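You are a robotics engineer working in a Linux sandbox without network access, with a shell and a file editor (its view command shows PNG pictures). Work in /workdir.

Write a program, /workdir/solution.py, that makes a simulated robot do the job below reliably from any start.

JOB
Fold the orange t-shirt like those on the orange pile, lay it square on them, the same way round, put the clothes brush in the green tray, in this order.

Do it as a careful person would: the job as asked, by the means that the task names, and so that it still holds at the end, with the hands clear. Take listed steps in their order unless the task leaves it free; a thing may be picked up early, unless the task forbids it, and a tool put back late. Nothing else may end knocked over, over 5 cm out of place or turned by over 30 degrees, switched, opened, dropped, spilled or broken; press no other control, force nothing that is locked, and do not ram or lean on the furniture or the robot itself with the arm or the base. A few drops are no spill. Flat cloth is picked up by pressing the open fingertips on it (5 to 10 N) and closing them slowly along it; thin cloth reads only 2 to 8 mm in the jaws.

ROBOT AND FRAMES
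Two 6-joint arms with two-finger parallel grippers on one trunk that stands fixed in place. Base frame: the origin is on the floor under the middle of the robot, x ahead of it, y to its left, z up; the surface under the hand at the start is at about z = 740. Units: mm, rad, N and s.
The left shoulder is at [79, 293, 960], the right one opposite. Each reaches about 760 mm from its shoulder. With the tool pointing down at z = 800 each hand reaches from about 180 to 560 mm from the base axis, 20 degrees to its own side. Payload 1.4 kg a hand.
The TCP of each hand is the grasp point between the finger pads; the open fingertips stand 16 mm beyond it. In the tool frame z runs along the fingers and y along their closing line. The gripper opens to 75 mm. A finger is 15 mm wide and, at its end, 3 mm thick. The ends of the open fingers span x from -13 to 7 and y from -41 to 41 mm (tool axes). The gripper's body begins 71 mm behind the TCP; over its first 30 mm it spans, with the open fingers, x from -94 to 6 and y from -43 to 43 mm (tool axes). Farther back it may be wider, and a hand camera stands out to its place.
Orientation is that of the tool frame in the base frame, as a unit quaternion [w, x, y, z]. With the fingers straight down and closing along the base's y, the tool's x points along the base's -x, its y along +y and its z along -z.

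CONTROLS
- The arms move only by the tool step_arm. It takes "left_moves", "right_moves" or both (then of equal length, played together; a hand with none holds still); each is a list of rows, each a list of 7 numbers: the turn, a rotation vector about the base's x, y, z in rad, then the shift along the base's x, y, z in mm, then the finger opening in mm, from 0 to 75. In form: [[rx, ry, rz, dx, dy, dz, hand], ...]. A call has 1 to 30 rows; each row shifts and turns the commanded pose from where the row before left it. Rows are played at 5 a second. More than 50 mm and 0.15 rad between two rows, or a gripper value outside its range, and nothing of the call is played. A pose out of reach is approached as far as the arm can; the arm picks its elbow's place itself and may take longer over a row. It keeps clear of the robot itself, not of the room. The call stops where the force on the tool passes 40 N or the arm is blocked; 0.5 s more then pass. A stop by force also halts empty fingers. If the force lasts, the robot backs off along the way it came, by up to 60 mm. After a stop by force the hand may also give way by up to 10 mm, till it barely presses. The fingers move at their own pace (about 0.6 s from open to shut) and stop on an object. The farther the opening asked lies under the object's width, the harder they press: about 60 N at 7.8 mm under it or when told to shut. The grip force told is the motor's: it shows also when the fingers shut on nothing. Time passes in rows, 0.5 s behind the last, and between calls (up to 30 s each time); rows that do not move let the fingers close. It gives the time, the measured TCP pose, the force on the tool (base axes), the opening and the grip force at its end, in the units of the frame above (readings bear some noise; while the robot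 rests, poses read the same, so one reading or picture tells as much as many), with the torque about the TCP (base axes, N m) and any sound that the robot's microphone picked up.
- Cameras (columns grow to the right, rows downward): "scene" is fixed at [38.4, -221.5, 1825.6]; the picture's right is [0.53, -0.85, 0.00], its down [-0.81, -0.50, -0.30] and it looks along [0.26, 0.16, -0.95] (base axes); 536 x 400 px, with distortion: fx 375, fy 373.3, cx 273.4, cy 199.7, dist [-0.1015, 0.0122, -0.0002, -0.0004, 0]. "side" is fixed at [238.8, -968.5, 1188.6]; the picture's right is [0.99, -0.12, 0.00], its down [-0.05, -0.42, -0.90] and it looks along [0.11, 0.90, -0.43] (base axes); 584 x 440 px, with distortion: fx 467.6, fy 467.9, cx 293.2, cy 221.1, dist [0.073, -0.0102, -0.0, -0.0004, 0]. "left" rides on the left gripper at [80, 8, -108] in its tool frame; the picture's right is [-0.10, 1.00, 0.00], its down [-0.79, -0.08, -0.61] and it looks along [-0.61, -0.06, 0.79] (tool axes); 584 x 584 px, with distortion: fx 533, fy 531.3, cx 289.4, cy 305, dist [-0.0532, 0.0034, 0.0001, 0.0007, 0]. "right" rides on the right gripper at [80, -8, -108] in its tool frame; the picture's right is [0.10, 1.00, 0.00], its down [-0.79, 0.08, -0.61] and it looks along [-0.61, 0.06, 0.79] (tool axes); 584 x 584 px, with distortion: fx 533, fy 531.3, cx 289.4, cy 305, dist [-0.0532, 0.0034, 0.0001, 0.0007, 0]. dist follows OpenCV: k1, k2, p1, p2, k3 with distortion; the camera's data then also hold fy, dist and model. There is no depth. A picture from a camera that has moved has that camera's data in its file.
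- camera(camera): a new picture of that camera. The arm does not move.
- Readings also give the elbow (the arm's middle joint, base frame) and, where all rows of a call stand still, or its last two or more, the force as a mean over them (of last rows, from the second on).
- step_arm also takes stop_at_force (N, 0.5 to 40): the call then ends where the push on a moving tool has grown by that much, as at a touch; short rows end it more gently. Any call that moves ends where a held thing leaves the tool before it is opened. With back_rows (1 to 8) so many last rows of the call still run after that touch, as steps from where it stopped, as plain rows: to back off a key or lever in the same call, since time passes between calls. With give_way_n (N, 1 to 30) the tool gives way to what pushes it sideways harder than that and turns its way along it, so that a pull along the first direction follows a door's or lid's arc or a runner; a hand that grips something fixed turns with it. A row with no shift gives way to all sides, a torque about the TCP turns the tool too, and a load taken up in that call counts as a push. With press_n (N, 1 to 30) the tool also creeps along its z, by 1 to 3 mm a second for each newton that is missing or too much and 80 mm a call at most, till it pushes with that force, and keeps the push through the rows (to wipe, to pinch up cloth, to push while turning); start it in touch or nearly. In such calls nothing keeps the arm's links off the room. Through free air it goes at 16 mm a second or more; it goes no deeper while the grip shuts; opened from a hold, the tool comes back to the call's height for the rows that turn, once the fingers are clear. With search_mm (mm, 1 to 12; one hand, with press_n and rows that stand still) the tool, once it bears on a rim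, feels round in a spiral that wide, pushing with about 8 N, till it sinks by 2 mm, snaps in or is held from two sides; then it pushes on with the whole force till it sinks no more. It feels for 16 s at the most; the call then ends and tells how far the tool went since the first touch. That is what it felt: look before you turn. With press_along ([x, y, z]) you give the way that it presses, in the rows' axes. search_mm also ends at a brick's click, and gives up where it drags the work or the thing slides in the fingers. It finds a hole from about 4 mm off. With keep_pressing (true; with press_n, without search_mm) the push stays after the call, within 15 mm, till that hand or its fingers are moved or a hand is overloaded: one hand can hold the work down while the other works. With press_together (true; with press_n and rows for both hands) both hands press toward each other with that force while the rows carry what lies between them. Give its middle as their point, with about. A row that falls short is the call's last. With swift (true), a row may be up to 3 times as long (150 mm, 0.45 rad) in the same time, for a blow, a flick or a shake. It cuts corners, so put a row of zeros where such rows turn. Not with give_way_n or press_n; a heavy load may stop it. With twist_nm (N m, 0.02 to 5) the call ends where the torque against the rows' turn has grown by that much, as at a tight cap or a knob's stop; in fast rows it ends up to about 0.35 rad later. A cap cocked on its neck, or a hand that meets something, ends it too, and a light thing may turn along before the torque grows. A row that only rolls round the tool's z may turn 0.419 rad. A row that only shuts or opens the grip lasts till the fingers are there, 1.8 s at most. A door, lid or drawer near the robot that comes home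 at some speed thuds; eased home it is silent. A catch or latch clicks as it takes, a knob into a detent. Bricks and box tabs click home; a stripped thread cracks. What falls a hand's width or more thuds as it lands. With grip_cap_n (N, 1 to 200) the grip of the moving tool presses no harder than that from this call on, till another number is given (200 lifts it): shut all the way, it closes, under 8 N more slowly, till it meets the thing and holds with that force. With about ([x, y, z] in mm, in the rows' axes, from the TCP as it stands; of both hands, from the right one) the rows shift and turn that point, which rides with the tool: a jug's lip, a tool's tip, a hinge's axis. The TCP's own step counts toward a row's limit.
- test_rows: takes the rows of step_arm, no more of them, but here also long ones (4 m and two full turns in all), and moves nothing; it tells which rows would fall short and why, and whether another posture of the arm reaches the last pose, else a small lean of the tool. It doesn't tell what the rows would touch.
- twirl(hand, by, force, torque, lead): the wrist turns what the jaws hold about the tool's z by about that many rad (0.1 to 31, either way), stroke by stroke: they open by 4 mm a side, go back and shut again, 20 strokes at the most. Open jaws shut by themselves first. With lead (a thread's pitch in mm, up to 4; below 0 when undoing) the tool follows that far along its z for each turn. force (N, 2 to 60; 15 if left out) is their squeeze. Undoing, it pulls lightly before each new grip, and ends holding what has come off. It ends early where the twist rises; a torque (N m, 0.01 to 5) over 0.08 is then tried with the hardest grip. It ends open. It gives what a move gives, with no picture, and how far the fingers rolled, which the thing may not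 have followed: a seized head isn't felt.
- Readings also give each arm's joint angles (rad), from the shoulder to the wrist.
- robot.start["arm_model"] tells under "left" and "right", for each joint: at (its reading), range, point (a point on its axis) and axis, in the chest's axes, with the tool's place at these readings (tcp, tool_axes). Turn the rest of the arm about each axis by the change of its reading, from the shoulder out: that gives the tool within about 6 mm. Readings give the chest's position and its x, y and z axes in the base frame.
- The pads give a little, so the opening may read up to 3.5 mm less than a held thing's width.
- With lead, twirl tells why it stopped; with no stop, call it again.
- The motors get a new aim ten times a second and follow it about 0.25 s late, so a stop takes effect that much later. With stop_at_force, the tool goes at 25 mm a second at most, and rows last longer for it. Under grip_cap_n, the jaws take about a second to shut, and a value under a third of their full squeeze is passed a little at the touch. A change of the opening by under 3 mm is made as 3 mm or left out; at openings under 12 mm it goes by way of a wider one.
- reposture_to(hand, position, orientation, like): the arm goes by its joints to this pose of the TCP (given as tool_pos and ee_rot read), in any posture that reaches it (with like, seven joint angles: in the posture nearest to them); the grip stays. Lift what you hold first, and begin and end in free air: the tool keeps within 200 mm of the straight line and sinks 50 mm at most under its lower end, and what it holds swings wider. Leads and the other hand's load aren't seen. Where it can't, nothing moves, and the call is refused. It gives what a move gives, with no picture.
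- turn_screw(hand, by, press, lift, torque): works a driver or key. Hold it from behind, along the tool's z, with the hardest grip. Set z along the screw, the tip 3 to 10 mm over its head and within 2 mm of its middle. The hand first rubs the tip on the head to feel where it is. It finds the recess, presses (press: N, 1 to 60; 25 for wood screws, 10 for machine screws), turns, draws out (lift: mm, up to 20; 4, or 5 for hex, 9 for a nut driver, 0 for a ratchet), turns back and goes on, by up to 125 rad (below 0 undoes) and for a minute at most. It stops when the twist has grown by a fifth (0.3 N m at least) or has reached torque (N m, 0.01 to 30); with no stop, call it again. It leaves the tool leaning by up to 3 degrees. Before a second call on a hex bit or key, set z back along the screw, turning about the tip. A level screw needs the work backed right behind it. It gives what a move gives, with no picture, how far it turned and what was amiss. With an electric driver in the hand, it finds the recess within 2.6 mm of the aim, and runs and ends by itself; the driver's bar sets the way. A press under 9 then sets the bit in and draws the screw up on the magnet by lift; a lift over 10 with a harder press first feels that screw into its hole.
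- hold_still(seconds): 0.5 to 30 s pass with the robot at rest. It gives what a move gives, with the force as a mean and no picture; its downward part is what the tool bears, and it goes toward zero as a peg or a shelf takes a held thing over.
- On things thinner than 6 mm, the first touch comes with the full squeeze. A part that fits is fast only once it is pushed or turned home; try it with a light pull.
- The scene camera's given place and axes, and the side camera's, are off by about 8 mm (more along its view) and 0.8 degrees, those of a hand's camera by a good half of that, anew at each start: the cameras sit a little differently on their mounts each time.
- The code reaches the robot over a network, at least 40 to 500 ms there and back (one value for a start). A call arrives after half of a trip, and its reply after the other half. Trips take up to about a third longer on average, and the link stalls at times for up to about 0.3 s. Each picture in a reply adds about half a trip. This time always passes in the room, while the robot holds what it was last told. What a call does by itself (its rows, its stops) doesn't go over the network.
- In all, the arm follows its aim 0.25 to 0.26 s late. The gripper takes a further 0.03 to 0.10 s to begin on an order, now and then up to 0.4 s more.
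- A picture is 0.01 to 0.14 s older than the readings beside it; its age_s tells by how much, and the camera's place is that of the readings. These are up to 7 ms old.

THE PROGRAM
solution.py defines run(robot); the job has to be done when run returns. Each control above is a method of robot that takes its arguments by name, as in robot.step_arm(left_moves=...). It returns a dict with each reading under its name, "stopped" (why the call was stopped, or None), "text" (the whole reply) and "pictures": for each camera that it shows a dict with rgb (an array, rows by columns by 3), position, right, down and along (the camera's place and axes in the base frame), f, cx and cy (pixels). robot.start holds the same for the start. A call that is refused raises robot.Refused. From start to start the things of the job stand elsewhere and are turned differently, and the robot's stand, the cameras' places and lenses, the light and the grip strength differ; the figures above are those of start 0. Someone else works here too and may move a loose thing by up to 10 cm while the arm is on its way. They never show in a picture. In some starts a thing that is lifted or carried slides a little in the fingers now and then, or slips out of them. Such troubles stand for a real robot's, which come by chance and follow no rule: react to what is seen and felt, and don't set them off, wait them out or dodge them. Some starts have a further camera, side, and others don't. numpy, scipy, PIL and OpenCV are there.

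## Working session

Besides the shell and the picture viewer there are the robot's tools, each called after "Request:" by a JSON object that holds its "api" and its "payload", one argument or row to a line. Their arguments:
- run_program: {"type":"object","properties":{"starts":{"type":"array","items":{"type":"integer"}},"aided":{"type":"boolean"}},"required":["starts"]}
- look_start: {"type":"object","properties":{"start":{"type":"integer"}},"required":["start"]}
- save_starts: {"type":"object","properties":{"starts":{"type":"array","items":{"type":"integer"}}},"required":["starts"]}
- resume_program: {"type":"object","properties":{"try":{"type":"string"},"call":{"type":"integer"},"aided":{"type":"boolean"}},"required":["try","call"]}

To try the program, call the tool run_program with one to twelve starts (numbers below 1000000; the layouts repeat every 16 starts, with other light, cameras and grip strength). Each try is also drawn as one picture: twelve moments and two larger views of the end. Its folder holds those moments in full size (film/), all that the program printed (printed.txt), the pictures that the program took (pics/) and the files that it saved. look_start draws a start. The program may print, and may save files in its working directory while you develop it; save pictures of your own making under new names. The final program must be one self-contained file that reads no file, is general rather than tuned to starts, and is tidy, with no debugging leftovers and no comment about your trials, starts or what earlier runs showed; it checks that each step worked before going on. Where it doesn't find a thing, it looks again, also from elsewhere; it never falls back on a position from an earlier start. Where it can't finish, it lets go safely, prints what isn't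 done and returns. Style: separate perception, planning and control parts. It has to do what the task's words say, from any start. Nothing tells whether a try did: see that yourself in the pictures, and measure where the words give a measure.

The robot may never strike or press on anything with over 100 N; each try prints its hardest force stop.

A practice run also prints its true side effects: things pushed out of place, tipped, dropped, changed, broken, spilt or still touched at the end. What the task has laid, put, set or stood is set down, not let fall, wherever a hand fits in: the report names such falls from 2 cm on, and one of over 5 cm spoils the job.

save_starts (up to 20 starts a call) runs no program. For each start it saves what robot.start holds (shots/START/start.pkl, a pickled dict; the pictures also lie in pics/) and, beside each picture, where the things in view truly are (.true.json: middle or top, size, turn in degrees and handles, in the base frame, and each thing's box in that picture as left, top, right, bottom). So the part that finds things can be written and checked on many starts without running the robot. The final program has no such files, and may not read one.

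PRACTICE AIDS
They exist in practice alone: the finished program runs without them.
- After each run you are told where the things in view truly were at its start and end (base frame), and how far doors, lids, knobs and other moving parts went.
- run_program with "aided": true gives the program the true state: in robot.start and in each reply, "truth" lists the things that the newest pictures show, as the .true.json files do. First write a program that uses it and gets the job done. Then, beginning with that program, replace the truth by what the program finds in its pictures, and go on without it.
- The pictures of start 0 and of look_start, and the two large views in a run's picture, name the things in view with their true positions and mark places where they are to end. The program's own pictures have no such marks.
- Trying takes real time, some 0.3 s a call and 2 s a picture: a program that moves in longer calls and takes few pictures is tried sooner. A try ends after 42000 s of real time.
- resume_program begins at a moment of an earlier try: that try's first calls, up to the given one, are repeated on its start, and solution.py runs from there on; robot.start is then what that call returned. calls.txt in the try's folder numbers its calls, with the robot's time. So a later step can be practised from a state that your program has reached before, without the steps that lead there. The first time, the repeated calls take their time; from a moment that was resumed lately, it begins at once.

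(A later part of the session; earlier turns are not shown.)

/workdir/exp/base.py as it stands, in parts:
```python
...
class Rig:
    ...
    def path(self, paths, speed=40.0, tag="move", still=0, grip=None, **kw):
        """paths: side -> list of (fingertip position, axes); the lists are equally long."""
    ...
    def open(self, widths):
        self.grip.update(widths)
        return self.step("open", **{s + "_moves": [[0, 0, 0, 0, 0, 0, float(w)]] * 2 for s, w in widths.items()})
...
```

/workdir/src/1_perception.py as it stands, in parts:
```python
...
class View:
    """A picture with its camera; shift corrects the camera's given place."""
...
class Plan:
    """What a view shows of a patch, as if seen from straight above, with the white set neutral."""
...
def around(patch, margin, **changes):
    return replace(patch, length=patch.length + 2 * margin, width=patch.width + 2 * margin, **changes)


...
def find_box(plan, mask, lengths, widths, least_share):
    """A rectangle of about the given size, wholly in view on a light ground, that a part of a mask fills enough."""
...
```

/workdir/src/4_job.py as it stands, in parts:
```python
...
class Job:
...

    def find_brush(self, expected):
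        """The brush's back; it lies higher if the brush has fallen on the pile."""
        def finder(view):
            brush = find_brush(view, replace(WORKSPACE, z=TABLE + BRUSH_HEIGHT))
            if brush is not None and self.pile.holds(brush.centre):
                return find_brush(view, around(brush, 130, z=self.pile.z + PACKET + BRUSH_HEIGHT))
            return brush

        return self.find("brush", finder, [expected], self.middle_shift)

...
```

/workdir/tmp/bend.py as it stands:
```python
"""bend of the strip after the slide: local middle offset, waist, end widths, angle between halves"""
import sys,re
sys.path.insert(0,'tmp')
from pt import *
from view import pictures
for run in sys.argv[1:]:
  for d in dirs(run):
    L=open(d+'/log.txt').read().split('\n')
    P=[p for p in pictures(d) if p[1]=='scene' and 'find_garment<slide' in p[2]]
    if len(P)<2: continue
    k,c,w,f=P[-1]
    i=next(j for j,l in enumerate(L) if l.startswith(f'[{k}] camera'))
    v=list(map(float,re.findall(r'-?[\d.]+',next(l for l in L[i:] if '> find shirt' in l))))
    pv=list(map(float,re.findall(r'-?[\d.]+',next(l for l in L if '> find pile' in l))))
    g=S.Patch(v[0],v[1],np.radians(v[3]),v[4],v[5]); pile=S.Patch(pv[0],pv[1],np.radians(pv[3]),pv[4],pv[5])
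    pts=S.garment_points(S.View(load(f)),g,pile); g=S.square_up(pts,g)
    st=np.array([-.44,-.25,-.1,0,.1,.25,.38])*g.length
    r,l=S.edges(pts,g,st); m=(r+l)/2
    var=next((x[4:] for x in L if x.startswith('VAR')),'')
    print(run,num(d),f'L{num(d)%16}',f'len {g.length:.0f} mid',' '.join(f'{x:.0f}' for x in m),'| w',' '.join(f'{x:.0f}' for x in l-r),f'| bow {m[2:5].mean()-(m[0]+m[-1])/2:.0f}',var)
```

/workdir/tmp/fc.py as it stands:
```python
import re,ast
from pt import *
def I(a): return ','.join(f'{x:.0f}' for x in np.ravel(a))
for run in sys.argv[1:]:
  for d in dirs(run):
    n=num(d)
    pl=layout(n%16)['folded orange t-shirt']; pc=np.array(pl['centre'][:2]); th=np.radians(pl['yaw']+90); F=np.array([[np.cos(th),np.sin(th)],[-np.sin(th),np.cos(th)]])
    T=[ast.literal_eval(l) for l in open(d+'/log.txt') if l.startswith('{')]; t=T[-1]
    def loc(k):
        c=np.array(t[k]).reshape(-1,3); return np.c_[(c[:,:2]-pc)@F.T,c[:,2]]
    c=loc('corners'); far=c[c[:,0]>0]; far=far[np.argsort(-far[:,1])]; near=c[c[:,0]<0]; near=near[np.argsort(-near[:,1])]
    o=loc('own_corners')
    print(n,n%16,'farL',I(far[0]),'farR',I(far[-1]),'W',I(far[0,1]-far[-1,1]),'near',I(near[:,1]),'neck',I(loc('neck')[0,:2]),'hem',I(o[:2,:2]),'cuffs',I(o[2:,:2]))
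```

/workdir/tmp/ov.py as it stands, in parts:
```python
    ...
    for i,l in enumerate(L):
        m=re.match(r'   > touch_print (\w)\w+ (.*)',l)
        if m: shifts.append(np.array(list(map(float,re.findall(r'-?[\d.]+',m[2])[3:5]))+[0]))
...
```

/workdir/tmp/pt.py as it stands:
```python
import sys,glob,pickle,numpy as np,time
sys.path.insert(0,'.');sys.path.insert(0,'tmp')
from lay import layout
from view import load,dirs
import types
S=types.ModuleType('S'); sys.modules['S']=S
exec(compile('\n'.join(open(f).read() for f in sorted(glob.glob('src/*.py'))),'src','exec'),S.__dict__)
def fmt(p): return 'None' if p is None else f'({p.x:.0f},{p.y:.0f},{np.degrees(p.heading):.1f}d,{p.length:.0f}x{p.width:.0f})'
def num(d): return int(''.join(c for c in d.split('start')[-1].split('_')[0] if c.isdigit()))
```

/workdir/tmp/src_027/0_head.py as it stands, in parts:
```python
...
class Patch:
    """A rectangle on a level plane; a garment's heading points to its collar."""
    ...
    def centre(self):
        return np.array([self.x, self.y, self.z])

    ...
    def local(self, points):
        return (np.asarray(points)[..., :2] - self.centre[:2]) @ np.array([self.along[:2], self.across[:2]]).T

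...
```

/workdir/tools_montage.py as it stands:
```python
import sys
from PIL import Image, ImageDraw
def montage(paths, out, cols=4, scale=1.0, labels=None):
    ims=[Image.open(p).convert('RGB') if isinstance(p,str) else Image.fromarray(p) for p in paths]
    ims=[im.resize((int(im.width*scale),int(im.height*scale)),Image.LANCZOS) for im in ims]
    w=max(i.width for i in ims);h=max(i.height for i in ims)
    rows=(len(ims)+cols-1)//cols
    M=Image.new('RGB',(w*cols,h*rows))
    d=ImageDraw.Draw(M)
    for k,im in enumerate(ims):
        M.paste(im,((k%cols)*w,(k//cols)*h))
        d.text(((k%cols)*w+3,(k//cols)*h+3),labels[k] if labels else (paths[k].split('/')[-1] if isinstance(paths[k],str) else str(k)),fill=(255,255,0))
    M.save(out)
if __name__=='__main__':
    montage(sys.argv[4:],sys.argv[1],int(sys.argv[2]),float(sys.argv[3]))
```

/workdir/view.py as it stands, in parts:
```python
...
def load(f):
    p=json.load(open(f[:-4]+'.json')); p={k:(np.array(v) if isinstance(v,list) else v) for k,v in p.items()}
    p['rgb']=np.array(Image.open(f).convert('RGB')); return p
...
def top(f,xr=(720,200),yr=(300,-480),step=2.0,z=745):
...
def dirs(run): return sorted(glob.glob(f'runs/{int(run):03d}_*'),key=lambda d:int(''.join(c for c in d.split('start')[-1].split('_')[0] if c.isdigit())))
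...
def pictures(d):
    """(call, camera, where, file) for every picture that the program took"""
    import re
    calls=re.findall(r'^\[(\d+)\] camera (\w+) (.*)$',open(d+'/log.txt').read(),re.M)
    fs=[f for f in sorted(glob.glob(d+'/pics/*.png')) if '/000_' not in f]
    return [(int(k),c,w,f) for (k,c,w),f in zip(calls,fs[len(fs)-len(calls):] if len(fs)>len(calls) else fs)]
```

Request:
{"api": "run_program", "payload": {
  "starts": [163,179,131,147,115,195,123,137,136,133,167,134],
  "aided": true
}}

```text
start 163: the program ran to its end; ended at 313 s after 137 calls; force stops 0; side effects: none; picture: runs/030_start163/film.png
truly, at the start (base frame, mm): orange shop t-shirt middle [562.0, 185.0, 742.0], its own corners (two of the hem, then the upper outer ends) [[772.0, 41.0, 742.0], [762.0, 342.0, 743.0], [453.0, 411.0, 743.0], [469.0, -49.0, 743.0]], the middle of its top edge [382.0, 179.0, 742.0], 100% lying open; clothes brush middle [480.0, 567.0, 755.0], turned -38.0 degrees; green tray top [505.0, -345.0, 744.0], turned -90.0 degrees; folded orange t-shirt middle [496.0, -166.0, 770.0], turned -86.0 degrees; folded orange t-shirt middle [503.0, -171.0, 750.0], turned -88.0 degrees; green tray middle [505.0, -345.0, 750.0], turned -90.0 degrees
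truly, at the end (base frame, mm): orange shop t-shirt middle [483.0, -162.0, 795.0], its own corners (two of the hem, then the upper outer ends) [[542.0, -129.0, 784.0], [571.0, -177.0, 786.0], [542.0, -130.0, 789.0], [558.0, -190.0, 797.0]], the middle of its top edge [581.0, -149.0, 782.0], 27% lying open; clothes brush middle [498.0, -341.0, 759.0], turned -85.0 degrees; green tray top [505.0, -345.0, 744.0], turned -90.0 degrees; green tray middle [505.0, -345.0, 750.0], turned -90.0 degrees; folded orange t-shirt middle [496.0, -166.0, 770.0], turned -86.0 degrees; folded orange t-shirt middle [503.0, -171.0, 750.0], turned -88.0 degrees

start 179: the program ran to its end; ended at 285 s after 120 calls; force stops 0; side effects: none; picture: runs/030_start179/film.png
truly, at the start (base frame, mm): orange shop t-shirt middle [562.0, 185.0, 742.0], its own corners (two of the hem, then the upper outer ends) [[772.0, 41.0, 742.0], [762.0, 342.0, 743.0], [453.0, 411.0, 743.0], [469.0, -49.0, 743.0]], the middle of its top edge [382.0, 179.0, 742.0], 100% lying open; clothes brush middle [480.0, 567.0, 755.0], turned -38.0 degrees; green tray top [505.0, -345.0, 744.0], turned -90.0 degrees; folded orange t-shirt middle [496.0, -166.0, 770.0], turned -86.0 degrees; folded orange t-shirt middle [503.0, -171.0, 750.0], turned -88.0 degrees; green tray middle [505.0, -345.0, 750.0], turned -90.0 degrees
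truly, at the end (base frame, mm): orange shop t-shirt middle [473.0, -168.0, 795.0], its own corners (two of the hem, then the upper outer ends) [[536.0, -129.0, 786.0], [555.0, -184.0, 785.0], [521.0, -142.0, 789.0], [528.0, -218.0, 801.0]], the middle of its top edge [575.0, -151.0, 782.0], 28% lying open; clothes brush middle [492.0, -340.0, 759.0], turned -84.0 degrees; green tray top [505.0, -343.0, 744.0], turned -90.0 degrees; green tray middle [505.0, -343.0, 750.0], turned -90.0 degrees; folded orange t-shirt middle [496.0, -166.0, 770.0], turned -86.0 degrees; folded orange t-shirt middle [503.0, -171.0, 750.0], turned -88.0 degrees

start 131: the program ran to its end; ended at 297 s after 123 calls; force stops 0; side effects: none; picture: runs/030_start131/film.png
truly, at the start (base frame, mm): orange shop t-shirt middle [562.0, 185.0, 742.0], its own corners (two of the hem, then the upper outer ends) [[772.0, 41.0, 742.0], [762.0, 342.0, 743.0], [453.0, 411.0, 743.0], [469.0, -49.0, 743.0]], the middle of its top edge [382.0, 179.0, 742.0], 100% lying open; clothes brush middle [480.0, 567.0, 755.0], turned -38.0 degrees; green tray top [505.0, -345.0, 744.0], turned -90.0 degrees; folded orange t-shirt middle [496.0, -166.0, 770.0], turned -86.0 degrees; folded orange t-shirt middle [503.0, -171.0, 750.0], turned -88.0 degrees; green tray middle [505.0, -345.0, 750.0], turned -90.0 degrees
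truly, at the end (base frame, mm): orange shop t-shirt middle [492.0, -167.0, 794.0], its own corners (two of the hem, then the upper outer ends) [[556.0, -128.0, 787.0], [578.0, -184.0, 788.0], [535.0, -120.0, 793.0], [561.0, -205.0, 800.0]], the middle of its top edge [592.0, -168.0, 782.0], 28% lying open; clothes brush middle [494.0, -341.0, 759.0], turned -84.0 degrees; green tray top [505.0, -345.0, 744.0], turned -90.0 degrees; green tray middle [505.0, -345.0, 750.0], turned -90.0 degrees; folded orange t-shirt middle [496.0, -166.0, 770.0], turned -86.0 degrees; folded orange t-shirt middle [503.0, -171.0, 750.0], turned -88.0 degrees

start 147: the program ran to its end; ended at 303 s after 136 calls; force stops 0; side effects: none; picture: runs/030_start147/film.png
truly, at the start (base frame, mm): orange shop t-shirt middle [562.0, 185.0, 742.0], its own corners (two of the hem, then the upper outer ends) [[772.0, 41.0, 742.0], [762.0, 342.0, 743.0], [453.0, 411.0, 743.0], [469.0, -49.0, 743.0]], the middle of its top edge [382.0, 179.0, 742.0], 100% lying open; clothes brush middle [480.0, 567.0, 755.0], turned -38.0 degrees; green tray top [505.0, -345.0, 744.0], turned -90.0 degrees; folded orange t-shirt middle [496.0, -166.0, 770.0], turned -86.0 degrees; folded orange t-shirt middle [503.0, -171.0, 750.0], turned -88.0 degrees; green tray middle [505.0, -345.0, 750.0], turned -90.0 degrees
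truly, at the end (base frame, mm): orange shop t-shirt middle [485.0, -165.0, 794.0], its own corners (two of the hem, then the upper outer ends) [[550.0, -110.0, 787.0], [579.0, -172.0, 786.0], [541.0, -132.0, 787.0], [540.0, -200.0, 799.0]], the middle of its top edge [584.0, -161.0, 783.0], 28% lying open; clothes brush middle [491.0, -340.0, 759.0], turned -84.0 degrees; green tray top [506.0, -341.0, 744.0], turned -90.0 degrees; green tray middle [506.0, -341.0, 750.0], turned -90.0 degrees; folded orange t-shirt middle [496.0, -166.0, 770.0], turned -86.0 degrees; folded orange t-shirt middle [503.0, -171.0, 750.0], turned -88.0 degrees

start 115: the program ran to its end; ended at 285 s after 123 calls; force stops 0; side effects: none; picture: runs/030_start115/film.png
truly, at the start (base frame, mm): orange shop t-shirt middle [562.0, 185.0, 742.0], its own corners (two of the hem, then the upper outer ends) [[772.0, 41.0, 742.0], [762.0, 342.0, 743.0], [453.0, 411.0, 743.0], [469.0, -49.0, 743.0]], the middle of its top edge [382.0, 179.0, 742.0], 100% lying open; clothes brush middle [480.0, 567.0, 755.0], turned -38.0 degrees; green tray top [505.0, -345.0, 744.0], turned -90.0 degrees; folded orange t-shirt middle [496.0, -166.0, 770.0], turned -86.0 degrees; folded orange t-shirt middle [503.0, -171.0, 750.0], turned -88.0 degrees; green tray middle [505.0, -345.0, 750.0], turned -90.0 degrees
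truly, at the end (base frame, mm): orange shop t-shirt middle [500.0, -160.0, 797.0], its own corners (two of the hem, then the upper outer ends) [[554.0, -135.0, 790.0], [597.0, -206.0, 785.0], [528.0, -147.0, 790.0], [567.0, -171.0, 798.0]], the middle of its top edge [599.0, -160.0, 779.0], 26% lying open; clothes brush middle [497.0, -341.0, 759.0], turned -84.0 degrees; green tray top [505.0, -343.0, 744.0], turned -90.0 degrees; green tray middle [505.0, -343.0, 750.0], turned -90.0 degrees; folded orange t-shirt middle [496.0, -166.0, 770.0], turned -86.0 degrees; folded orange t-shirt middle [503.0, -171.0, 750.0], turned -88.0 degrees

start 195: the program ran to its end; ended at 351 s after 129 calls; force stops 0; side effects: none; picture: runs/030_start195/film.png
truly, at the start (base frame, mm): orange shop t-shirt middle [562.0, 185.0, 742.0], its own corners (two of the hem, then the upper outer ends) [[772.0, 41.0, 742.0], [762.0, 342.0, 743.0], [453.0, 411.0, 743.0], [469.0, -49.0, 743.0]], the middle of its top edge [382.0, 179.0, 742.0], 100% lying open; clothes brush middle [480.0, 567.0, 755.0], turned -38.0 degrees; green tray top [505.0, -345.0, 744.0], turned -90.0 degrees; folded orange t-shirt middle [496.0, -166.0, 770.0], turned -86.0 degrees; folded orange t-shirt middle [503.0, -171.0, 750.0], turned -88.0 degrees; green tray middle [505.0, -345.0, 750.0], turned -90.0 degrees
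truly, at the end (base frame, mm): orange shop t-shirt middle [481.0, -165.0, 798.0], its own corners (two of the hem, then the upper outer ends) [[544.0, -138.0, 793.0], [581.0, -182.0, 787.0], [540.0, -147.0, 785.0], [532.0, -201.0, 801.0]], the middle of its top edge [571.0, -148.0, 784.0], 26% lying open; clothes brush middle [496.0, -342.0, 759.0], turned -84.0 degrees; green tray top [505.0, -345.0, 744.0], turned -90.0 degrees; green tray middle [505.0, -345.0, 750.0], turned -90.0 degrees; folded orange t-shirt middle [496.0, -166.0, 770.0], turned -86.0 degrees; folded orange t-shirt middle [503.0, -171.0, 750.0], turned -88.0 degrees

start 123: the program ran to its end; ended at 252 s after 117 calls; force stops 0; side effects: none; picture: runs/030_start123/film.png
truly, at the start (base frame, mm): orange shop t-shirt middle [512.0, 135.0, 742.0], its own corners (two of the hem, then the upper outer ends) [[722.0, -9.0, 742.0], [712.0, 292.0, 743.0], [403.0, 361.0, 743.0], [419.0, -99.0, 743.0]], the middle of its top edge [332.0, 129.0, 742.0], 100% lying open; clothes brush middle [484.0, 485.0, 755.0], turned 75.0 degrees; green tray top [455.0, -395.0, 744.0], turned -90.0 degrees; folded orange t-shirt middle [404.0, -218.0, 770.0], turned -89.0 degrees; folded orange t-shirt middle [411.0, -224.0, 750.0], turned -92.0 degrees; green tray middle [455.0, -395.0, 750.0], turned -90.0 degrees
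truly, at the end (base frame, mm): orange shop t-shirt middle [401.0, -224.0, 794.0], its own corners (two of the hem, then the upper outer ends) [[487.0, -198.0, 789.0], [490.0, -267.0, 787.0], [455.0, -195.0, 789.0], [437.0, -266.0, 800.0]], the middle of its top edge [495.0, -223.0, 786.0], 26% lying open; clothes brush middle [455.0, -393.0, 759.0], turned 90.0 degrees; green tray top [455.0, -395.0, 744.0], turned -90.0 degrees; folded orange t-shirt middle [404.0, -218.0, 770.0], turned -89.0 degrees; folded orange t-shirt middle [411.0, -224.0, 750.0], turned -92.0 degrees; green tray middle [455.0, -395.0, 750.0], turned -90.0 degrees

start 137: the program ran to its end; ended at 276 s after 119 calls; force stops 0; side effects: none; picture: runs/030_start137/film.png
truly, at the start (base frame, mm): orange shop t-shirt middle [562.0, 135.0, 742.0], its own corners (two of the hem, then the upper outer ends) [[772.0, -9.0, 742.0], [762.0, 292.0, 743.0], [453.0, 361.0, 743.0], [469.0, -99.0, 743.0]], the middle of its top edge [382.0, 129.0, 742.0], 100% lying open; clothes brush middle [456.0, 459.0, 755.0], turned 80.0 degrees; green tray top [505.0, -395.0, 744.0], turned -90.0 degrees; folded orange t-shirt middle [454.0, -214.0, 770.0], turned -87.0 degrees; folded orange t-shirt middle [461.0, -221.0, 750.0], turned -89.0 degrees; green tray middle [505.0, -395.0, 750.0], turned -90.0 degrees
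truly, at the end (base frame, mm): orange shop t-shirt middle [441.0, -218.0, 795.0], its own corners (two of the hem, then the upper outer ends) [[516.0, -192.0, 788.0], [524.0, -231.0, 786.0], [508.0, -193.0, 794.0], [476.0, -272.0, 798.0]], the middle of its top edge [541.0, -205.0, 782.0], 27% lying open; clothes brush middle [496.0, -396.0, 759.0], turned 93.0 degrees; green tray top [505.0, -395.0, 744.0], turned -90.0 degrees; green tray middle [505.0, -395.0, 750.0], turned -90.0 degrees; folded orange t-shirt middle [453.0, -215.0, 770.0], turned -87.0 degrees; folded orange t-shirt middle [461.0, -221.0, 750.0], turned -89.0 degrees

start 136: the program ran to its end; ended at 274 s after 118 calls; force stops 0; side effects: none; picture: runs/030_start136/film.png
truly, at the start (base frame, mm): orange shop t-shirt middle [412.0, 35.0, 742.0], its own corners (two of the hem, then the upper outer ends) [[622.0, -109.0, 742.0], [612.0, 192.0, 743.0], [303.0, 261.0, 743.0], [319.0, -199.0, 743.0]], the middle of its top edge [232.0, 29.0, 742.0], 100% lying open; clothes brush middle [251.0, 339.0, 755.0], turned 148.0 degrees; green tray top [355.0, -495.0, 744.0], turned -90.0 degrees; folded orange t-shirt middle [333.0, -319.0, 770.0], turned -93.0 degrees; folded orange t-shirt middle [338.0, -326.0, 750.0], turned -96.0 degrees; green tray middle [355.0, -495.0, 750.0], turned -90.0 degrees
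truly, at the end (base frame, mm): orange shop t-shirt middle [327.0, -322.0, 795.0], its own corners (two of the hem, then the upper outer ends) [[397.0, -308.0, 787.0], [418.0, -379.0, 787.0], [364.0, -334.0, 790.0], [384.0, -360.0, 800.0]], the middle of its top edge [420.0, -333.0, 783.0], 26% lying open; clothes brush middle [353.0, -493.0, 759.0], turned 92.0 degrees; green tray top [355.0, -495.0, 744.0], turned -90.0 degrees; green tray middle [355.0, -495.0, 750.0], turned -90.0 degrees; folded orange t-shirt middle [333.0, -320.0, 770.0], turned -93.0 degrees; folded orange t-shirt middle [338.0, -326.0, 750.0], turned -96.0 degrees

start 133: the program ran to its end; ended at 330 s after 119 calls; force stops 0; side effects: none; picture: runs/030_start133/film.png
truly, at the start (base frame, mm): orange shop t-shirt middle [462.0, 35.0, 742.0], its own corners (two of the hem, then the upper outer ends) [[672.0, -109.0, 742.0], [662.0, 192.0, 743.0], [353.0, 261.0, 743.0], [369.0, -199.0, 743.0]], the middle of its top edge [282.0, 29.0, 742.0], 100% lying open; clothes brush middle [415.0, 429.0, 755.0], turned -62.0 degrees; green tray top [405.0, -495.0, 744.0], turned -90.0 degrees; folded orange t-shirt middle [384.0, -318.0, 770.0], turned -87.0 degrees; folded orange t-shirt middle [391.0, -324.0, 750.0], turned -90.0 degrees; green tray middle [405.0, -495.0, 750.0], turned -90.0 degrees
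truly, at the end (base frame, mm): orange shop t-shirt middle [368.0, -316.0, 796.0], its own corners (two of the hem, then the upper outer ends) [[429.0, -290.0, 789.0], [453.0, -325.0, 787.0], [407.0, -305.0, 791.0], [419.0, -339.0, 801.0]], the middle of its top edge [462.0, -301.0, 782.0], 27% lying open; clothes brush middle [405.0, -494.0, 759.0], turned -91.0 degrees; green tray top [405.0, -495.0, 744.0], turned -90.0 degrees; green tray middle [405.0, -495.0, 750.0], turned -90.0 degrees; folded orange t-shirt middle [384.0, -318.0, 770.0], turned -87.0 degrees; folded orange t-shirt middle [391.0, -324.0, 750.0], turned -90.0 degrees

start 167: the program ran to its end; ended at 551 s after 243 calls; force stops 0; side effects: none; picture: runs/030_start167/film.png
truly, at the start (base frame, mm): orange shop t-shirt middle [462.0, 185.0, 742.0], its own corners (two of the hem, then the upper outer ends) [[672.0, 41.0, 742.0], [662.0, 342.0, 743.0], [353.0, 411.0, 743.0], [369.0, -49.0, 743.0]], the middle of its top edge [282.0, 179.0, 742.0], 100% lying open; clothes brush middle [413.0, 521.0, 755.0], turned 136.0 degrees; green tray top [405.0, -345.0, 744.0], turned -90.0 degrees; folded orange t-shirt middle [382.0, -177.0, 770.0], turned -83.0 degrees; folded orange t-shirt middle [389.0, -180.0, 750.0], turned -85.0 degrees; green tray middle [405.0, -345.0, 750.0], turned -90.0 degrees
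truly, at the end (base frame, mm): orange shop t-shirt middle [369.0, -173.0, 794.0], its own corners (two of the hem, then the upper outer ends) [[419.0, -119.0, 788.0], [465.0, -185.0, 784.0], [415.0, -126.0, 789.0], [437.0, -177.0, 794.0]], the middle of its top edge [473.0, -159.0, 782.0], 29% lying open; clothes brush middle [333.0, 0.0, 755.0], turned -44.0 degrees; green tray top [405.0, -345.0, 744.0], turned -90.0 degrees; green tray middle [405.0, -345.0, 750.0], turned -90.0 degrees; folded orange t-shirt middle [382.0, -178.0, 770.0], turned -83.0 degrees; folded orange t-shirt middle [389.0, -180.0, 750.0], turned -85.0 degrees
Not done: putting the brush in the tray (the brush does not get into the tray).

start 134: the program ran to its end; ended at 329 s after 145 calls; force stops 0; side effects: none; picture: runs/030_start134/film.png
truly, at the start (base frame, mm): orange shop t-shirt middle [562.0, 85.0, 742.0], its own corners (two of the hem, then the upper outer ends) [[772.0, -59.0, 742.0], [762.0, 242.0, 743.0], [453.0, 311.0, 743.0], [469.0, -149.0, 743.0]], the middle of its top edge [382.0, 79.0, 742.0], 100% lying open; clothes brush middle [483.0, 399.0, 755.0], turned 127.0 degrees; green tray top [505.0, -445.0, 744.0], turned -90.0 degrees; folded orange t-shirt middle [495.0, -268.0, 770.0], turned -98.0 degrees; folded orange t-shirt middle [498.0, -275.0, 750.0], turned -100.0 degrees
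truly, at the end (base frame, mm): orange shop t-shirt middle [477.0, -258.0, 795.0], its own corners (two of the hem, then the upper outer ends) [[545.0, -226.0, 782.0], [533.0, -310.0, 791.0], [532.0, -261.0, 786.0], [535.0, -258.0, 788.0]], the middle of its top edge [580.0, -269.0, 782.0], 30% lying open; clothes brush middle [513.0, -443.0, 759.0], turned 97.0 degrees; green tray top [505.0, -445.0, 744.0], turned -90.0 degrees; folded orange t-shirt middle [494.0, -268.0, 770.0], turned -98.0 degrees; folded orange t-shirt middle [498.0, -275.0, 750.0], turned -100.0 degrees; green tray middle [505.0, -445.0, 750.0], turned -90.0 degrees
```

```bash
cd /workdir && python3 tmp/bend.py 030; python3 pk.py 030; python3 tmp/fc.py 030; python3 tmp/ly2.py 030 | cut -c1-150; grep -n "find brush\|   brush\|STOP\|take_brush" runs/030_start167/log.txt | cut -c1-190 | sed -n 14,60p
```

```text
030 115 L3 len 386 mid -5 0 2 2 1 -1 -3 | w 170 160 156 152 150 154 158 | bow 6 (-14.0, 8.0)
030 123 L11 len 388 mid -1 1 1 2 1 1 -2 | w 166 152 144 138 136 144 150 | bow 2 (-21.0, 11.0)
030 131 L3 len 382 mid -5 -1 1 2 1 -1 -1 | w 160 152 148 142 140 144 148 | bow 4 (-21.0, 11.0)
030 133 L5 len 386 mid 1 -1 -1 0 -0 1 -0 | w 174 158 154 148 148 158 168 | bow -1 (-21.0, 11.0)
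030 134 L6 len 390 mid -0 -0 1 3 3 -1 -3 | w 176 168 162 158 154 162 166 | bow 4 (-21.0, 11.0)
030 136 L8 len 384 mid -2 0 0 0 0 -1 1 | w 152 148 148 148 148 158 166 | bow 0 (-14.0, 8.0)
030 137 L9 len 382 mid -0 0 -1 -1 -1 0 0 | w 158 154 148 144 140 142 142 | bow -1 (-14.0, 8.0)
030 147 L3 len 384 mid -1 -0 1 3 3 -1 -2 | w 158 152 146 142 138 142 148 | bow 4 (-21.0, 11.0)
030 163 L3 len 390 mid -4 0 2 4 3 -3 -8 | w 160 148 144 140 138 146 156 | bow 9 (-21.0, 11.0)
030 167 L7 len 382 mid -6 1 1 1 1 -1 -3 | w 164 150 150 146 142 144 148 | bow 5 (-14.0, 8.0)
030 179 L3 len 380 mid -1 -0 -0 2 1 -1 -3 | w 166 160 152 148 144 144 148 | bow 3 (-21.0, 11.0)
030 195 L3 len 388 mid -3 -1 1 3 2 -2 -4 | w 158 154 150 146 144 148 148 | bow 6 (-14.0, 8.0)
115 3 farL 88,93,781 farR 122,-46,794 W 139 near 71,-68 neck 103,-1 hem 60,27,98,-47 cuffs 33,17,70,-10
123 11 farL 82,82,786 farR 76,-97,798 W 179 near 73,-75 neck 91,-7 hem 83,19,85,-50 cuffs 51,22,32,-49
131 3 farL 86,86,788 farR 95,-81,802 W 167 near 64,-73 neck 96,-9 hem 63,34,81,-24 cuffs 42,43,62,-43
133 5 farL 54,101,789 farR 90,-70,791 W 171 near 76,-80 neck 79,13 hem 46,26,69,-11 cuffs 24,12,34,-23
134 6 farL 75,99,788 farR 71,-95,788 W 194 near 80,-68 neck 84,11 hem 44,49,43,-36 cuffs 36,12,38,15
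136 8 farL 82,85,794 farR 81,-91,801 W 176 near 71,-64 neck 88,-9 hem 63,14,88,-55 cuffs 32,-13,53,-38
137 9 farL 85,77,795 farR 68,-99,785 W 175 near 68,-72 neck 87,4 hem 63,19,69,-21 cuffs 55,18,19,-59
147 3 farL 71,93,784 farR 76,-95,789 W 188 near 72,-71 neck 88,-1 hem 58,52,82,-12 cuffs 47,31,42,-37
163 3 farL 64,104,789 farR 80,-84,797 W 188 near 59,-64 neck 86,11 hem 48,34,74,-16 cuffs 48,33,60,-28
167 7 farL 57,107,781 farR 90,-80,787 W 186 near 63,-78 neck 93,7 hem 44,53,81,-18 cuffs 39,47,55,-7
179 3 farL 62,91,785 farR 78,-86,788 W 177 near 74,-78 neck 80,9 hem 42,34,58,-22 cuffs 27,22,28,-54
195 3 farL 50,99,779 farR 88,-66,795 W 165 near 64,-75 neck 76,13 hem 50,25,84,-22 cuffs 45,16,33,-37
== 115 3
  start 141,4 s53 t-3 L9,73,21 R-14,72,-19 end -68,-1 s54 t-2 | neck 87,-13 hem 68,5 far 89,-64 near 62,-72 o0.25 z845
  start 142,-11 s51 t4 L11,72,19 R-15,72,-22 end -68,5 s53 t5 | neck 87,9 hem 68,14 far 110,-38 near 66,-64 o0.24 z850
  start 140,-40 s53 t7 L16,73,20 R-17,73,-23 end -48,8 s53 t8 | neck 103,-2 hem 79,-11 far 93,-48 near 67,-61 o0.24 z848
== 123 11
  start 139,-15 s52 t1 L4,73,19 R-11,71,-16 end -69,-9 s48 t1 | neck 90,-8 hem 84,-16 far 82,-97 near 69,-78 o0.25 z826
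== 131 3
  start 143,6 s57 t-6 L9,72,22 R-14,72,-20 end -64,-2 s55 t-4 | neck 96,-9 hem 71,5 far 86,-82 near 62,-73 o0.26 z841
== 133 5
  start 136,-21 s52 t3 L14,75,23 R-25,70,-15 end -71,3 s55 t5 | neck 78,12 hem 57,7 far 100,-73 near 74,-78 o0.24 z840
== 134 6
  start 124,9 s60 t4 L40,85,29 R-12,72,-20 end -71,5 s63 t3 | neck 92,34 hem 53,-0 far 115,-82 near 86,-77 o0.29 z835
  start 124,31 s62 t0 L35,81,30 R-9,71,-20 end -76,-3 s63 t-4 | neck 88,7 hem 47,-2 far 97,-98 near 78,-86 o0.29 z836
  start 128,56 s61 t-2 L31,79,29 R-7,71,-18 end -79,-5 s62 t-5 | neck 83,10 hem 44,6 far 99,-95 near 77,-83 o0.29 z835
== 136 8
  start 136,-31 s49 t5 L13,74,21 R-25,68,-15 end -70,-6 s46 t7 | neck 87,-8 hem 75,-20 far 86,-91 near 71,-72 o0.23 z822
== 137 9
  start 133,-6 s56 t-3 L4,72,20 R-13,72,-17 end -72,1 s59 t-1 | neck 87,21 hem 68,-2 far 94,-81 near 78,-68 o0.24 z833
  start 134,7 s56 t-2 L2,72,19 R-10,71,-19 end -76,-4 s58 t-5 | neck 86,4 hem 66,-1 far 78,-98 near 72,-72 o0.25 z835
== 147 3
  start 140,5 s57 t-6 L8,73,20 R-13,72,-20 end -67,-1 s56 t-4 | neck 88,-1 hem 70,20 far 93,-94 near 64,-77 o0.26 z843
== 163 3
  start 142,7 s53 t-4 L10,73,21 R-14,72,-20 end -65,1 s54 t-2 | neck 86,9 hem 61,8 far 103,-85 near 61,-64 o0.25 z847
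== 167 7
  start 134,6 s62 t-2 L1,71,20 R-10,72,-16 end -75,-4 s62 t-1 | neck 79,-19 hem 53,14 far 84,-102 near 68,-83 o0.27 z838
  start 134,-13 s62 t8 L8,71,18 R-11,70,-17 end -70,4 s62 t6 | neck 91,8 hem 62,18 far 110,-79 near 71,-75 o0.27 z838
== 179 3
  start 137,6 s56 t-7 L8,73,20 R-13,72,-20 end -65,-1 s56 t-3 | neck 96,-4 hem 62,3 far 76,-95 near 68,-83 o0.25 z842
  start 135,-3 s53 t-2 L8,71,18 R-13,72,-21 end -83,2 s55 t1 | neck 79,10 hem 50,6 far 91,-86 near 68,-78 o0.25 z844
== 195 3
  start 138,5 s54 t-7 L9,73,21 R-14,73,-18 end -68,-2 s56 t-3 | neck 77,13 hem 67,1 far 99,-67 near 69,-73 o0.23 z850
95:   brush [413.0, 521.0, 755.0] 136.0 0
100:   brush [413.0, 521.0, 755.0] 136.0 0
110:   brush [413.0, 521.0, 755.0] 136.0 0
114:   brush [413.0, 521.0, 755.0] 136.0 0
119:   brush [413.0, 521.0, 755.0] 136.0 0
129:   brush [413.0, 521.0, 755.0] 136.0 0
136:   brush [413.0, 521.0, 755.0] 136.0 0
144:   brush [413.0, 521.0, 755.0] 136.0 0
148:   brush [413.0, 521.0, 755.0] 136.0 0
152:   brush [413.0, 521.0, 755.0] 136.0 0
153:   > find brush (416,520,768 45.0d 116x38)
154:[90] travel<take_brush<carry_brush<stow_brush t=234.2 cpu=0.1 | l15 [386 501 822] [45  0  0] F=[1 0 1] w=74.9
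155:[91] camera left hand_view<take_brush<carry_brush<stow_brush
156:   brush [413.0, 521.0, 755.0] 136.0 0
157:[92] travel<take_brush<carry_brush<stow_brush t=237.4 cpu=0.0 | l10 [380 476 819] [45  0  0] F=[0 1 2] w=74.9
158:[93] camera left hand_view<take_brush<carry_brush<stow_brush
159:   brush [413.0, 521.0, 755.0] 136.0 0
160:[94] take_brush<carry_brush<stow_brush t=238.9 cpu=0.0 | l2 [407 499 784] [44  0  0] F=[-5 -4  1] w=74.9
161:[95] take_brush<carry_brush<stow_brush t=241.0 cpu=0.0 | l5 [410 502 751] [44  0  0] F=[ 1 -1  2] w=74.9
162:[96] grip<take_brush<carry_brush<stow_brush t=243.8 cpu=0.0 | l4 [409 502 751] [44  0  0] F=[3 1 3] w=37.4
172:   brush [345.0, 42.0, 755.0] 93.0 0
173:   > find brush (347,44,768 2.9d 115x37)
176:   brush [345.0, 42.0, 755.0] 93.0 0
178:[106] travel<take_brush<carry_brush<stow_brush t=266.3 cpu=0.2 | r15 [309  33 820] [3 1 0] F=[0 1 2] w=74.9
179:[107] camera right hand_view<take_brush<carry_brush<stow_brush
180:   brush [345.0, 42.0, 755.0] 93.0 0
181:[108] take_brush<carry_brush<stow_brush t=268.0 cpu=0.0 | r2 [343  33 784] [3 0 0] F=[-4 -5  1] w=74.9
182:[109] take_brush<carry_brush<stow_brush t=270.1 cpu=0.0 | r5 [346  34 752] [3 0 0] F=[-2 -2  1] w=74.9
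183:[110] grip<take_brush<carry_brush<stow_brush t=273.0 cpu=0.0 | r4 [346  34 750] [3 0 0] F=[1 0 0] w=37.4
184:[111] carry_brush<stow_brush t=277.2 cpu=0.0 STOP=stopped in row 11 (right hand): the held thing left the tool; the commanded pose is now th | r25 [ 364 -112  865] [2 0 0] F=[-1 -1 -1] w
189:   brush [333.0, 0.0, 755.0] -44.0 180
193:   brush [333.0, 0.0, 755.0] -44.0 180
197:   brush [333.0, 0.0, 755.0] -44.0 180
201:   brush [333.0, 0.0, 755.0] -44.0 180
205:   brush [333.0, 0.0, 755.0] -44.0 180
208:   brush [333.0, 0.0, 755.0] -44.0 180
209:   > find brush (296,15,768 42.7d 108x39)
213:   brush [333.0, 0.0, 755.0] -44.0 180
215:[127] travel<take_brush<carry_brush<stow_brush t=310.4 cpu=0.1 | r15 [269 -23 821] [42  0  0] F=[-1  0  2] w=74.9
216:[128] camera right hand_view<take_brush<carry_brush<stow_brush
217:   brush [333.0, 0.0, 755.0] -44.0 180
221:   brush [333.0, 0.0, 755.0] -44.0 180
225:   brush [333.0, 0.0, 755.0] -44.0 180
229:   brush [333.0, 0.0, 755.0] -44.0 180
233:   brush [333.0, 0.0, 755.0] -44.0 180
237:   brush [333.0, 0.0, 755.0] -44.0 180
240:   brush [333.0, 0.0, 755.0] -44.0 180
```

View /workdir/tmp/a.png

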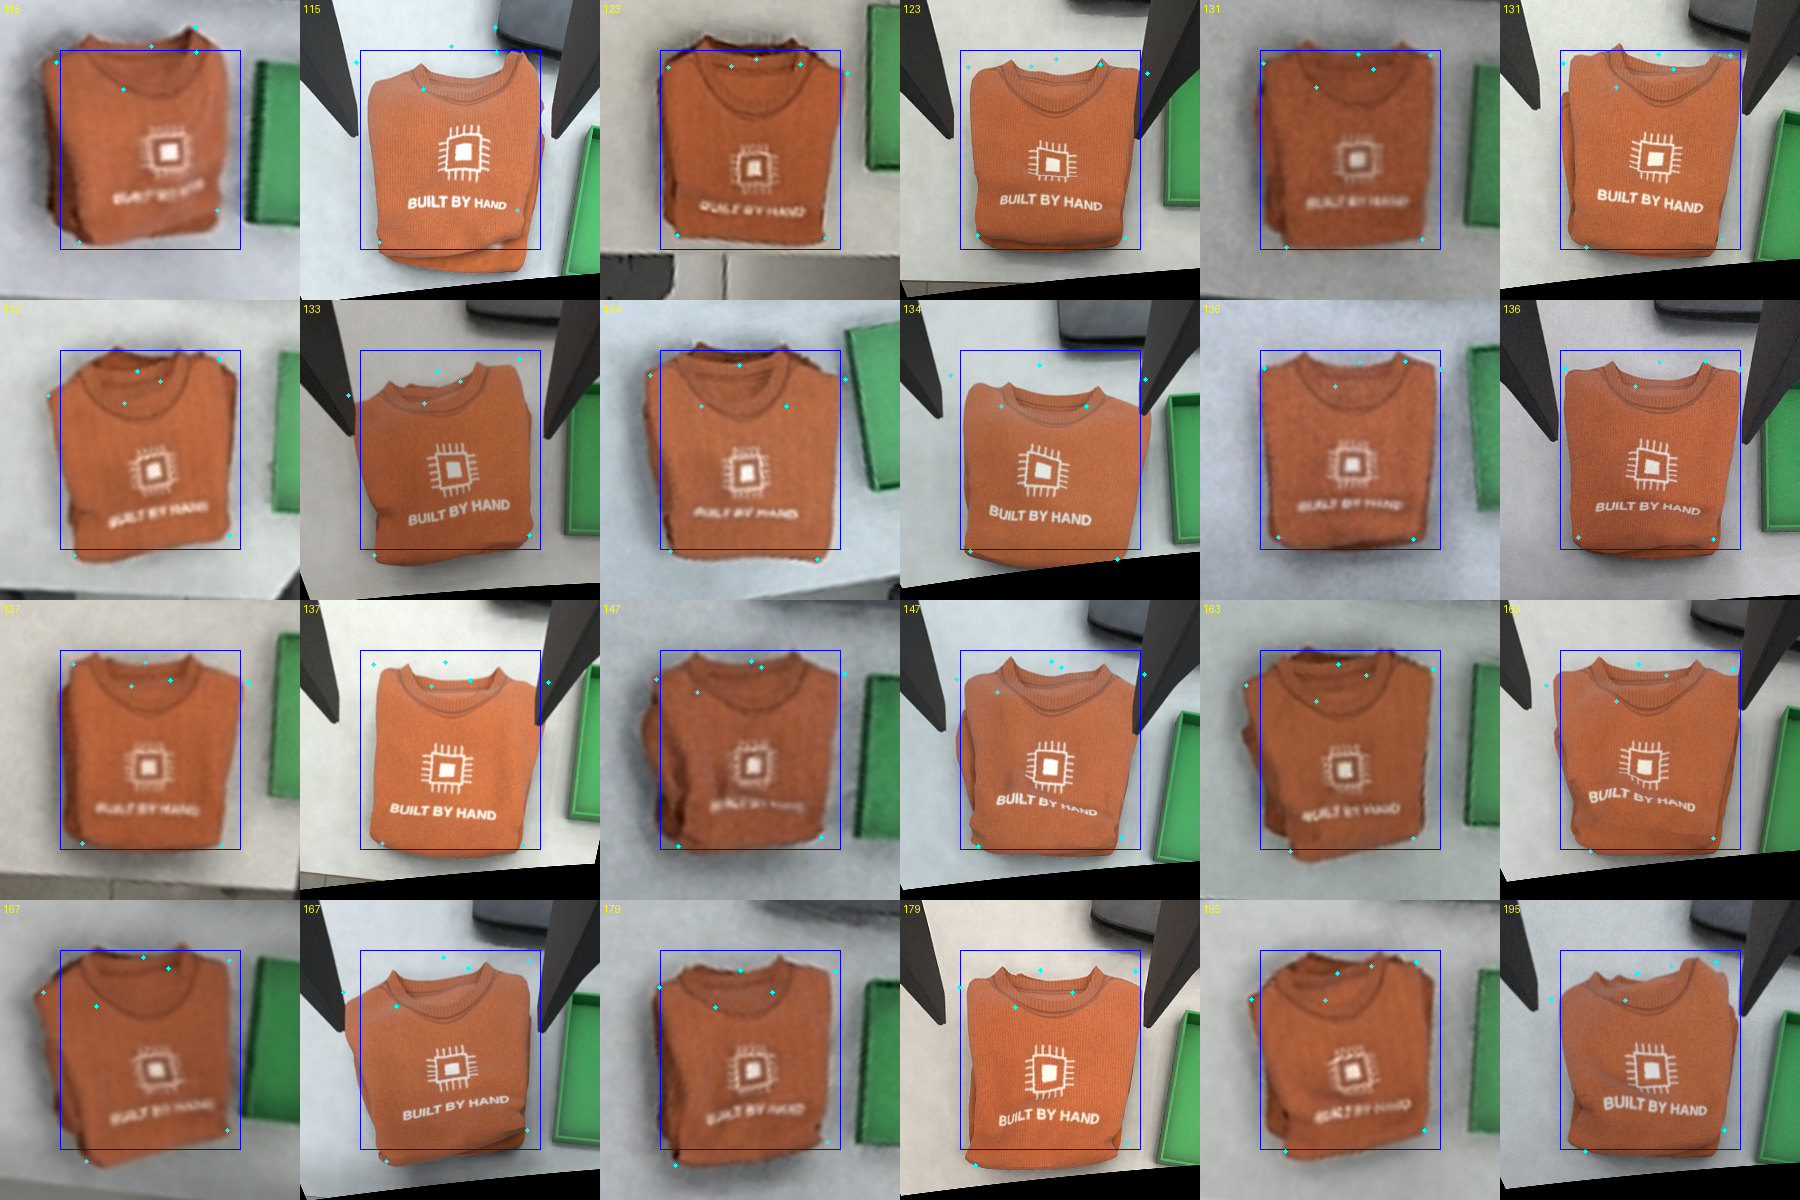

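```bash
cd /workdir; python3 - <<'E'
from view import *
from tools_montage import montage
P=[p for p in pictures('runs/030_start167') if p[0]>111]
ims=[];lab=[]
for p in [q for q in P if q[1]=='scene'][:3]:
    ims.append(top(p[3],(480,190),(145,-145),1.0,768)); lab.append(str(p[0]))
for p in [q for q in P if q[1]!='scene'][:5]:
    ims.append(cv2.resize(load(p[3])['rgb'],(290,290))); lab.append(f'{p[0]} {p[1]}')
P=[p for p in pictures('runs/029_start121') if p[0] in (107,111,123,95)]
for p in P:
    ims.append(cv2.resize(load(p[3])['rgb'],(290,290)) if p[1]!='scene' else top(p[3],*(((585,295),(145,-145)) if p[0]==107 else ((645,355),(-250,-540))),1.0,768)); lab.append(f'121 {p[0]}')
montage(ims,'tmp/a.png',4,1,lab)
E
```

```text
(no output)
```

View /workdir/tmp/a.png

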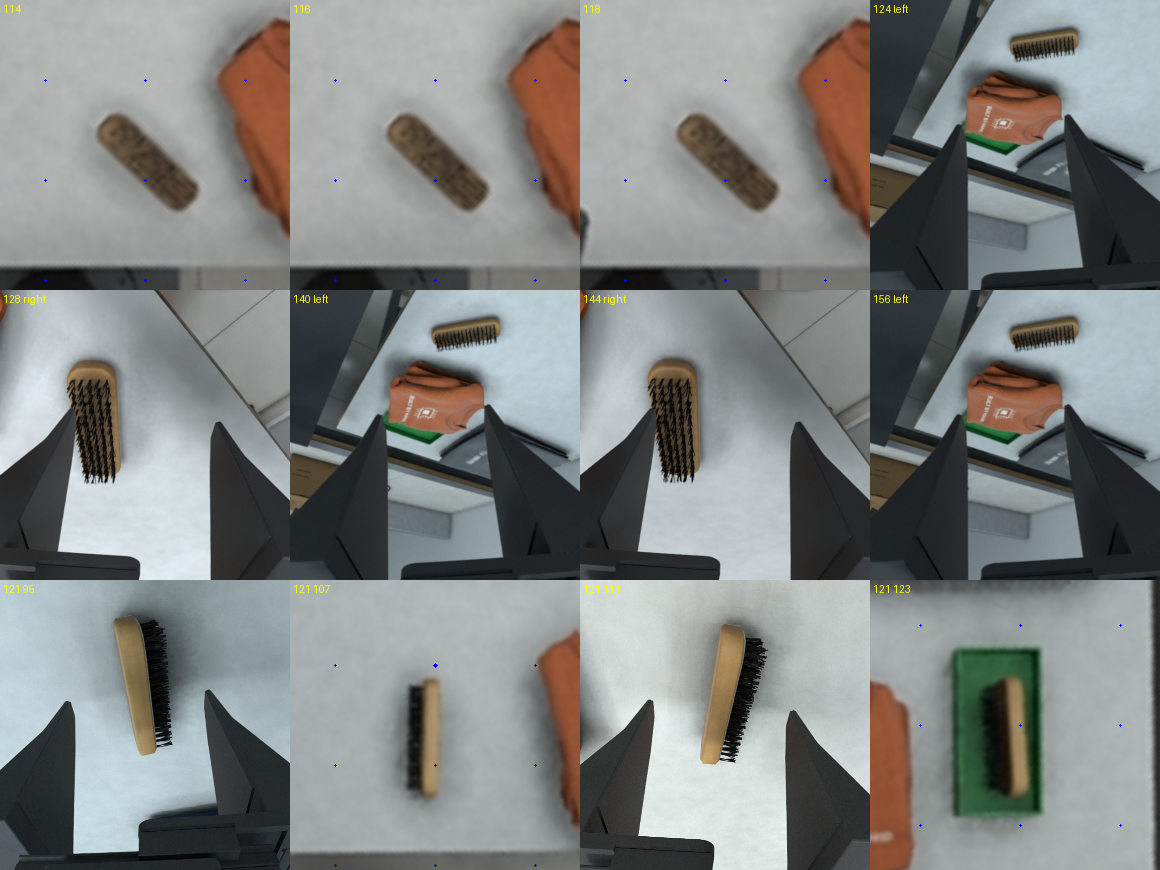

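```bash
cd /workdir && cat > tmp/bc.py <<'E'
import sys,re
sys.path.insert(0,'tmp')
from pt import *
from view import pictures
from dataclasses import replace
if len(sys.argv)>1 and sys.argv[1].endswith('.py'): exec(open(sys.argv.pop(1)).read(),S.__dict__)
ok=bad=0; sok=0; E=[]; H=[]
for run in sys.argv[1:]:
  for d in dirs(run):
    L=open(d+'/log.txt').read().split('\n')
    tp=[l for l in L if '> touch_print' in l]
    if len(tp)<3: continue
    sh=sum(np.array(list(map(float,re.findall(r'-?[\d.]+',l)))[3:6]) for l in tp[1:3])/2
    for k,c,w,f in pictures(d):
        i=next(j for j,l in enumerate(L) if l.startswith(f'[{k}] camera'))
        b=next((l for l in L[i+1:i+3] if l.startswith('   brush')),None)
        if b: t=np.array(list(map(float,re.findall(r'-?[\d.]+',b))))
        if 'hand_view<take_brush' in w and b:
            prev=next(l for l in reversed(L[:i]) if '> find brush' in l)
            v=list(map(float,re.findall(r'-?[\d.]+',prev)))
            P=S.Patch(v[0],v[1],np.radians(v[3]),v[4],v[5],v[2])
            r=S.find_brush(S.View(load(f)),S.around(P,130))
            if r is None: bad+=1; print(d,k,c,'NONE',prev,b)
            else:
                ok+=1; H.append([*r.local(t[:3]),r.length,r.width])
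                if t[4]>20: print(d,k,c,fmt(r),b)
        elif w.startswith('find_brush') and b and c=='scene':
            r=S.find_brush(S.View(load(f),sh),replace(S.WORKSPACE,z=768))
            if r is None or np.linalg.norm(r.centre[:2]-t[:2])>25: print(d,k,'scene',fmt(r),b)
            else:
                sok+=1; E.append([*r.local(t[:3]),r.length,r.width])
                if t[4]>20 and k<135: print(d,k,c,fmt(r),b)
print(ok,bad,sok); print(np.percentile(E,[0,5,50,95,100],axis=0).T.round(), np.percentile(H,[0,5,50,95,100],axis=0).T.round())
E
cat > tmp/m1.py <<'E'
def wooden(self):
    return (self.warmth > 0.28) & (self.hue > 0.42) & (self.hue < 0.8) & (self.red > 0.42)
def bristly(self):
    mask = (self.warmth > 0.25) & (self.hue > 0.38) & (self.hue < 0.85) & (self.red > 0.15)
    return ndimage.binary_closing(mask, iterations=4)
Plan.bristly = bristly
def find_brush(view, region):
    plan = Plan(view, region, 2.0)
    return find_box(plan, plan.wooden(), (85, 150), (8, 62), 0.6) or find_box(plan, plan.bristly(), (85, 150), (25, 62), 0.6)
E
python3 tmp/bc.py tmp/m1.py 029 030 2>&1 | cut -c1-170 | awk '!/start167 (1[4-9][0-9]|2[0-9][0-9])/' | head -50
```

```text
runs/029_start115 90 left NONE    > find brush (477,576,768 51.3d 118x38)    brush [480.0, 567.0, 755.0] -38.0 0
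runs/029_start121 93 scene (436,396,-5.4d,117x32)    brush [442.0, 403.0, 759.0] 85.0 79
runs/029_start121 95 left (434,395,-3.4d,120x17)    brush [442.0, 403.0, 759.0] 85.0 79
runs/029_start121 107 scene (435,-4,0.0d,114x16)    brush [439.0, 2.0, 759.0] 89.0 90
runs/029_start121 111 right (446,-8,-4.1d,130x18)    brush [439.0, 2.0, 759.0] 89.0 90
runs/029_start121 123 scene (496,-406,4.0d,112x16)    brush [497.0, -395.0, 763.0] 94.0 90
runs/029_start151 108 right NONE    > find brush (297,-720,768 0.0d 130x52)    brush [333.0, 37.0, 755.0] 92.0 0
runs/030_start131 86 left NONE    > find brush (480,569,768 52.1d 119x41)    brush [480.0, 567.0, 755.0] -38.0 0
runs/030_start147 87 left NONE    > find brush (481,572,768 51.7d 118x38)    brush [480.0, 567.0, 755.0] -38.0 0
runs/030_start147 91 left NONE    > find brush (481,572,768 51.3d 119x38)    brush [480.0, 567.0, 755.0] -38.0 0
runs/030_start147 95 left NONE    > find brush (481,572,768 50.2d 119x39)    brush [480.0, 567.0, 755.0] -38.0 0
runs/030_start147 99 left NONE    > find brush (481,572,768 52.3d 119x39)    brush [480.0, 567.0, 755.0] -38.0 0
runs/030_start147 103 left NONE    > find brush (481,572,768 52.4d 119x38)    brush [480.0, 567.0, 755.0] -38.0 0
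runs/030_start163 98 left NONE    > find brush (472,575,768 52.3d 122x41)    brush [480.0, 567.0, 755.0] -38.0 0
runs/030_start167 114 scene (338,6,46.4d,113x32)    brush [333.0, 0.0, 755.0] -44.0 180
runs/030_start167 116 scene (287,-712,0.0d,118x60)    brush [333.0, 0.0, 755.0] -44.0 180
runs/030_start167 118 scene (338,6,46.4d,113x32)    brush [333.0, 0.0, 755.0] -44.0 180
runs/030_start167 120 scene (338,6,46.3d,113x31)    brush [333.0, 0.0, 755.0] -44.0 180
runs/030_start167 122 scene (338,6,46.4d,113x32)    brush [333.0, 0.0, 755.0] -44.0 180
runs/030_start167 128 right (327,-17,46.8d,111x36)    brush [333.0, 0.0, 755.0] -44.0 180
runs/030_start167 130 scene (338,6,46.4d,113x31)    brush [333.0, 0.0, 755.0] -44.0 180
runs/030_start167 132 scene (338,6,46.4d,113x32)    brush [333.0, 0.0, 755.0] -44.0 180
runs/030_start167 134 scene (338,6,46.4d,113x32)    brush [333.0, 0.0, 755.0] -44.0 180
runs/030_start195 94 left NONE    > find brush (479,571,768 51.3d 121x40)    brush [480.0, 567.0, 755.0] -38.0 0
77 10 116
[[-10.  -8.  -3.   7.  12.]
 [-11.  -7.  -1.   8.  16.]
 [112. 113. 116. 121. 123.]
 [ 16.  31.  37.  41.  46.]] [[ -9.  -7.   7.  22.  26.]
 [-21. -10.   5.  13.  15.]
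 [106. 108. 118. 141. 145.]
 [ 17.  34.  36.  40.  41.]]
```

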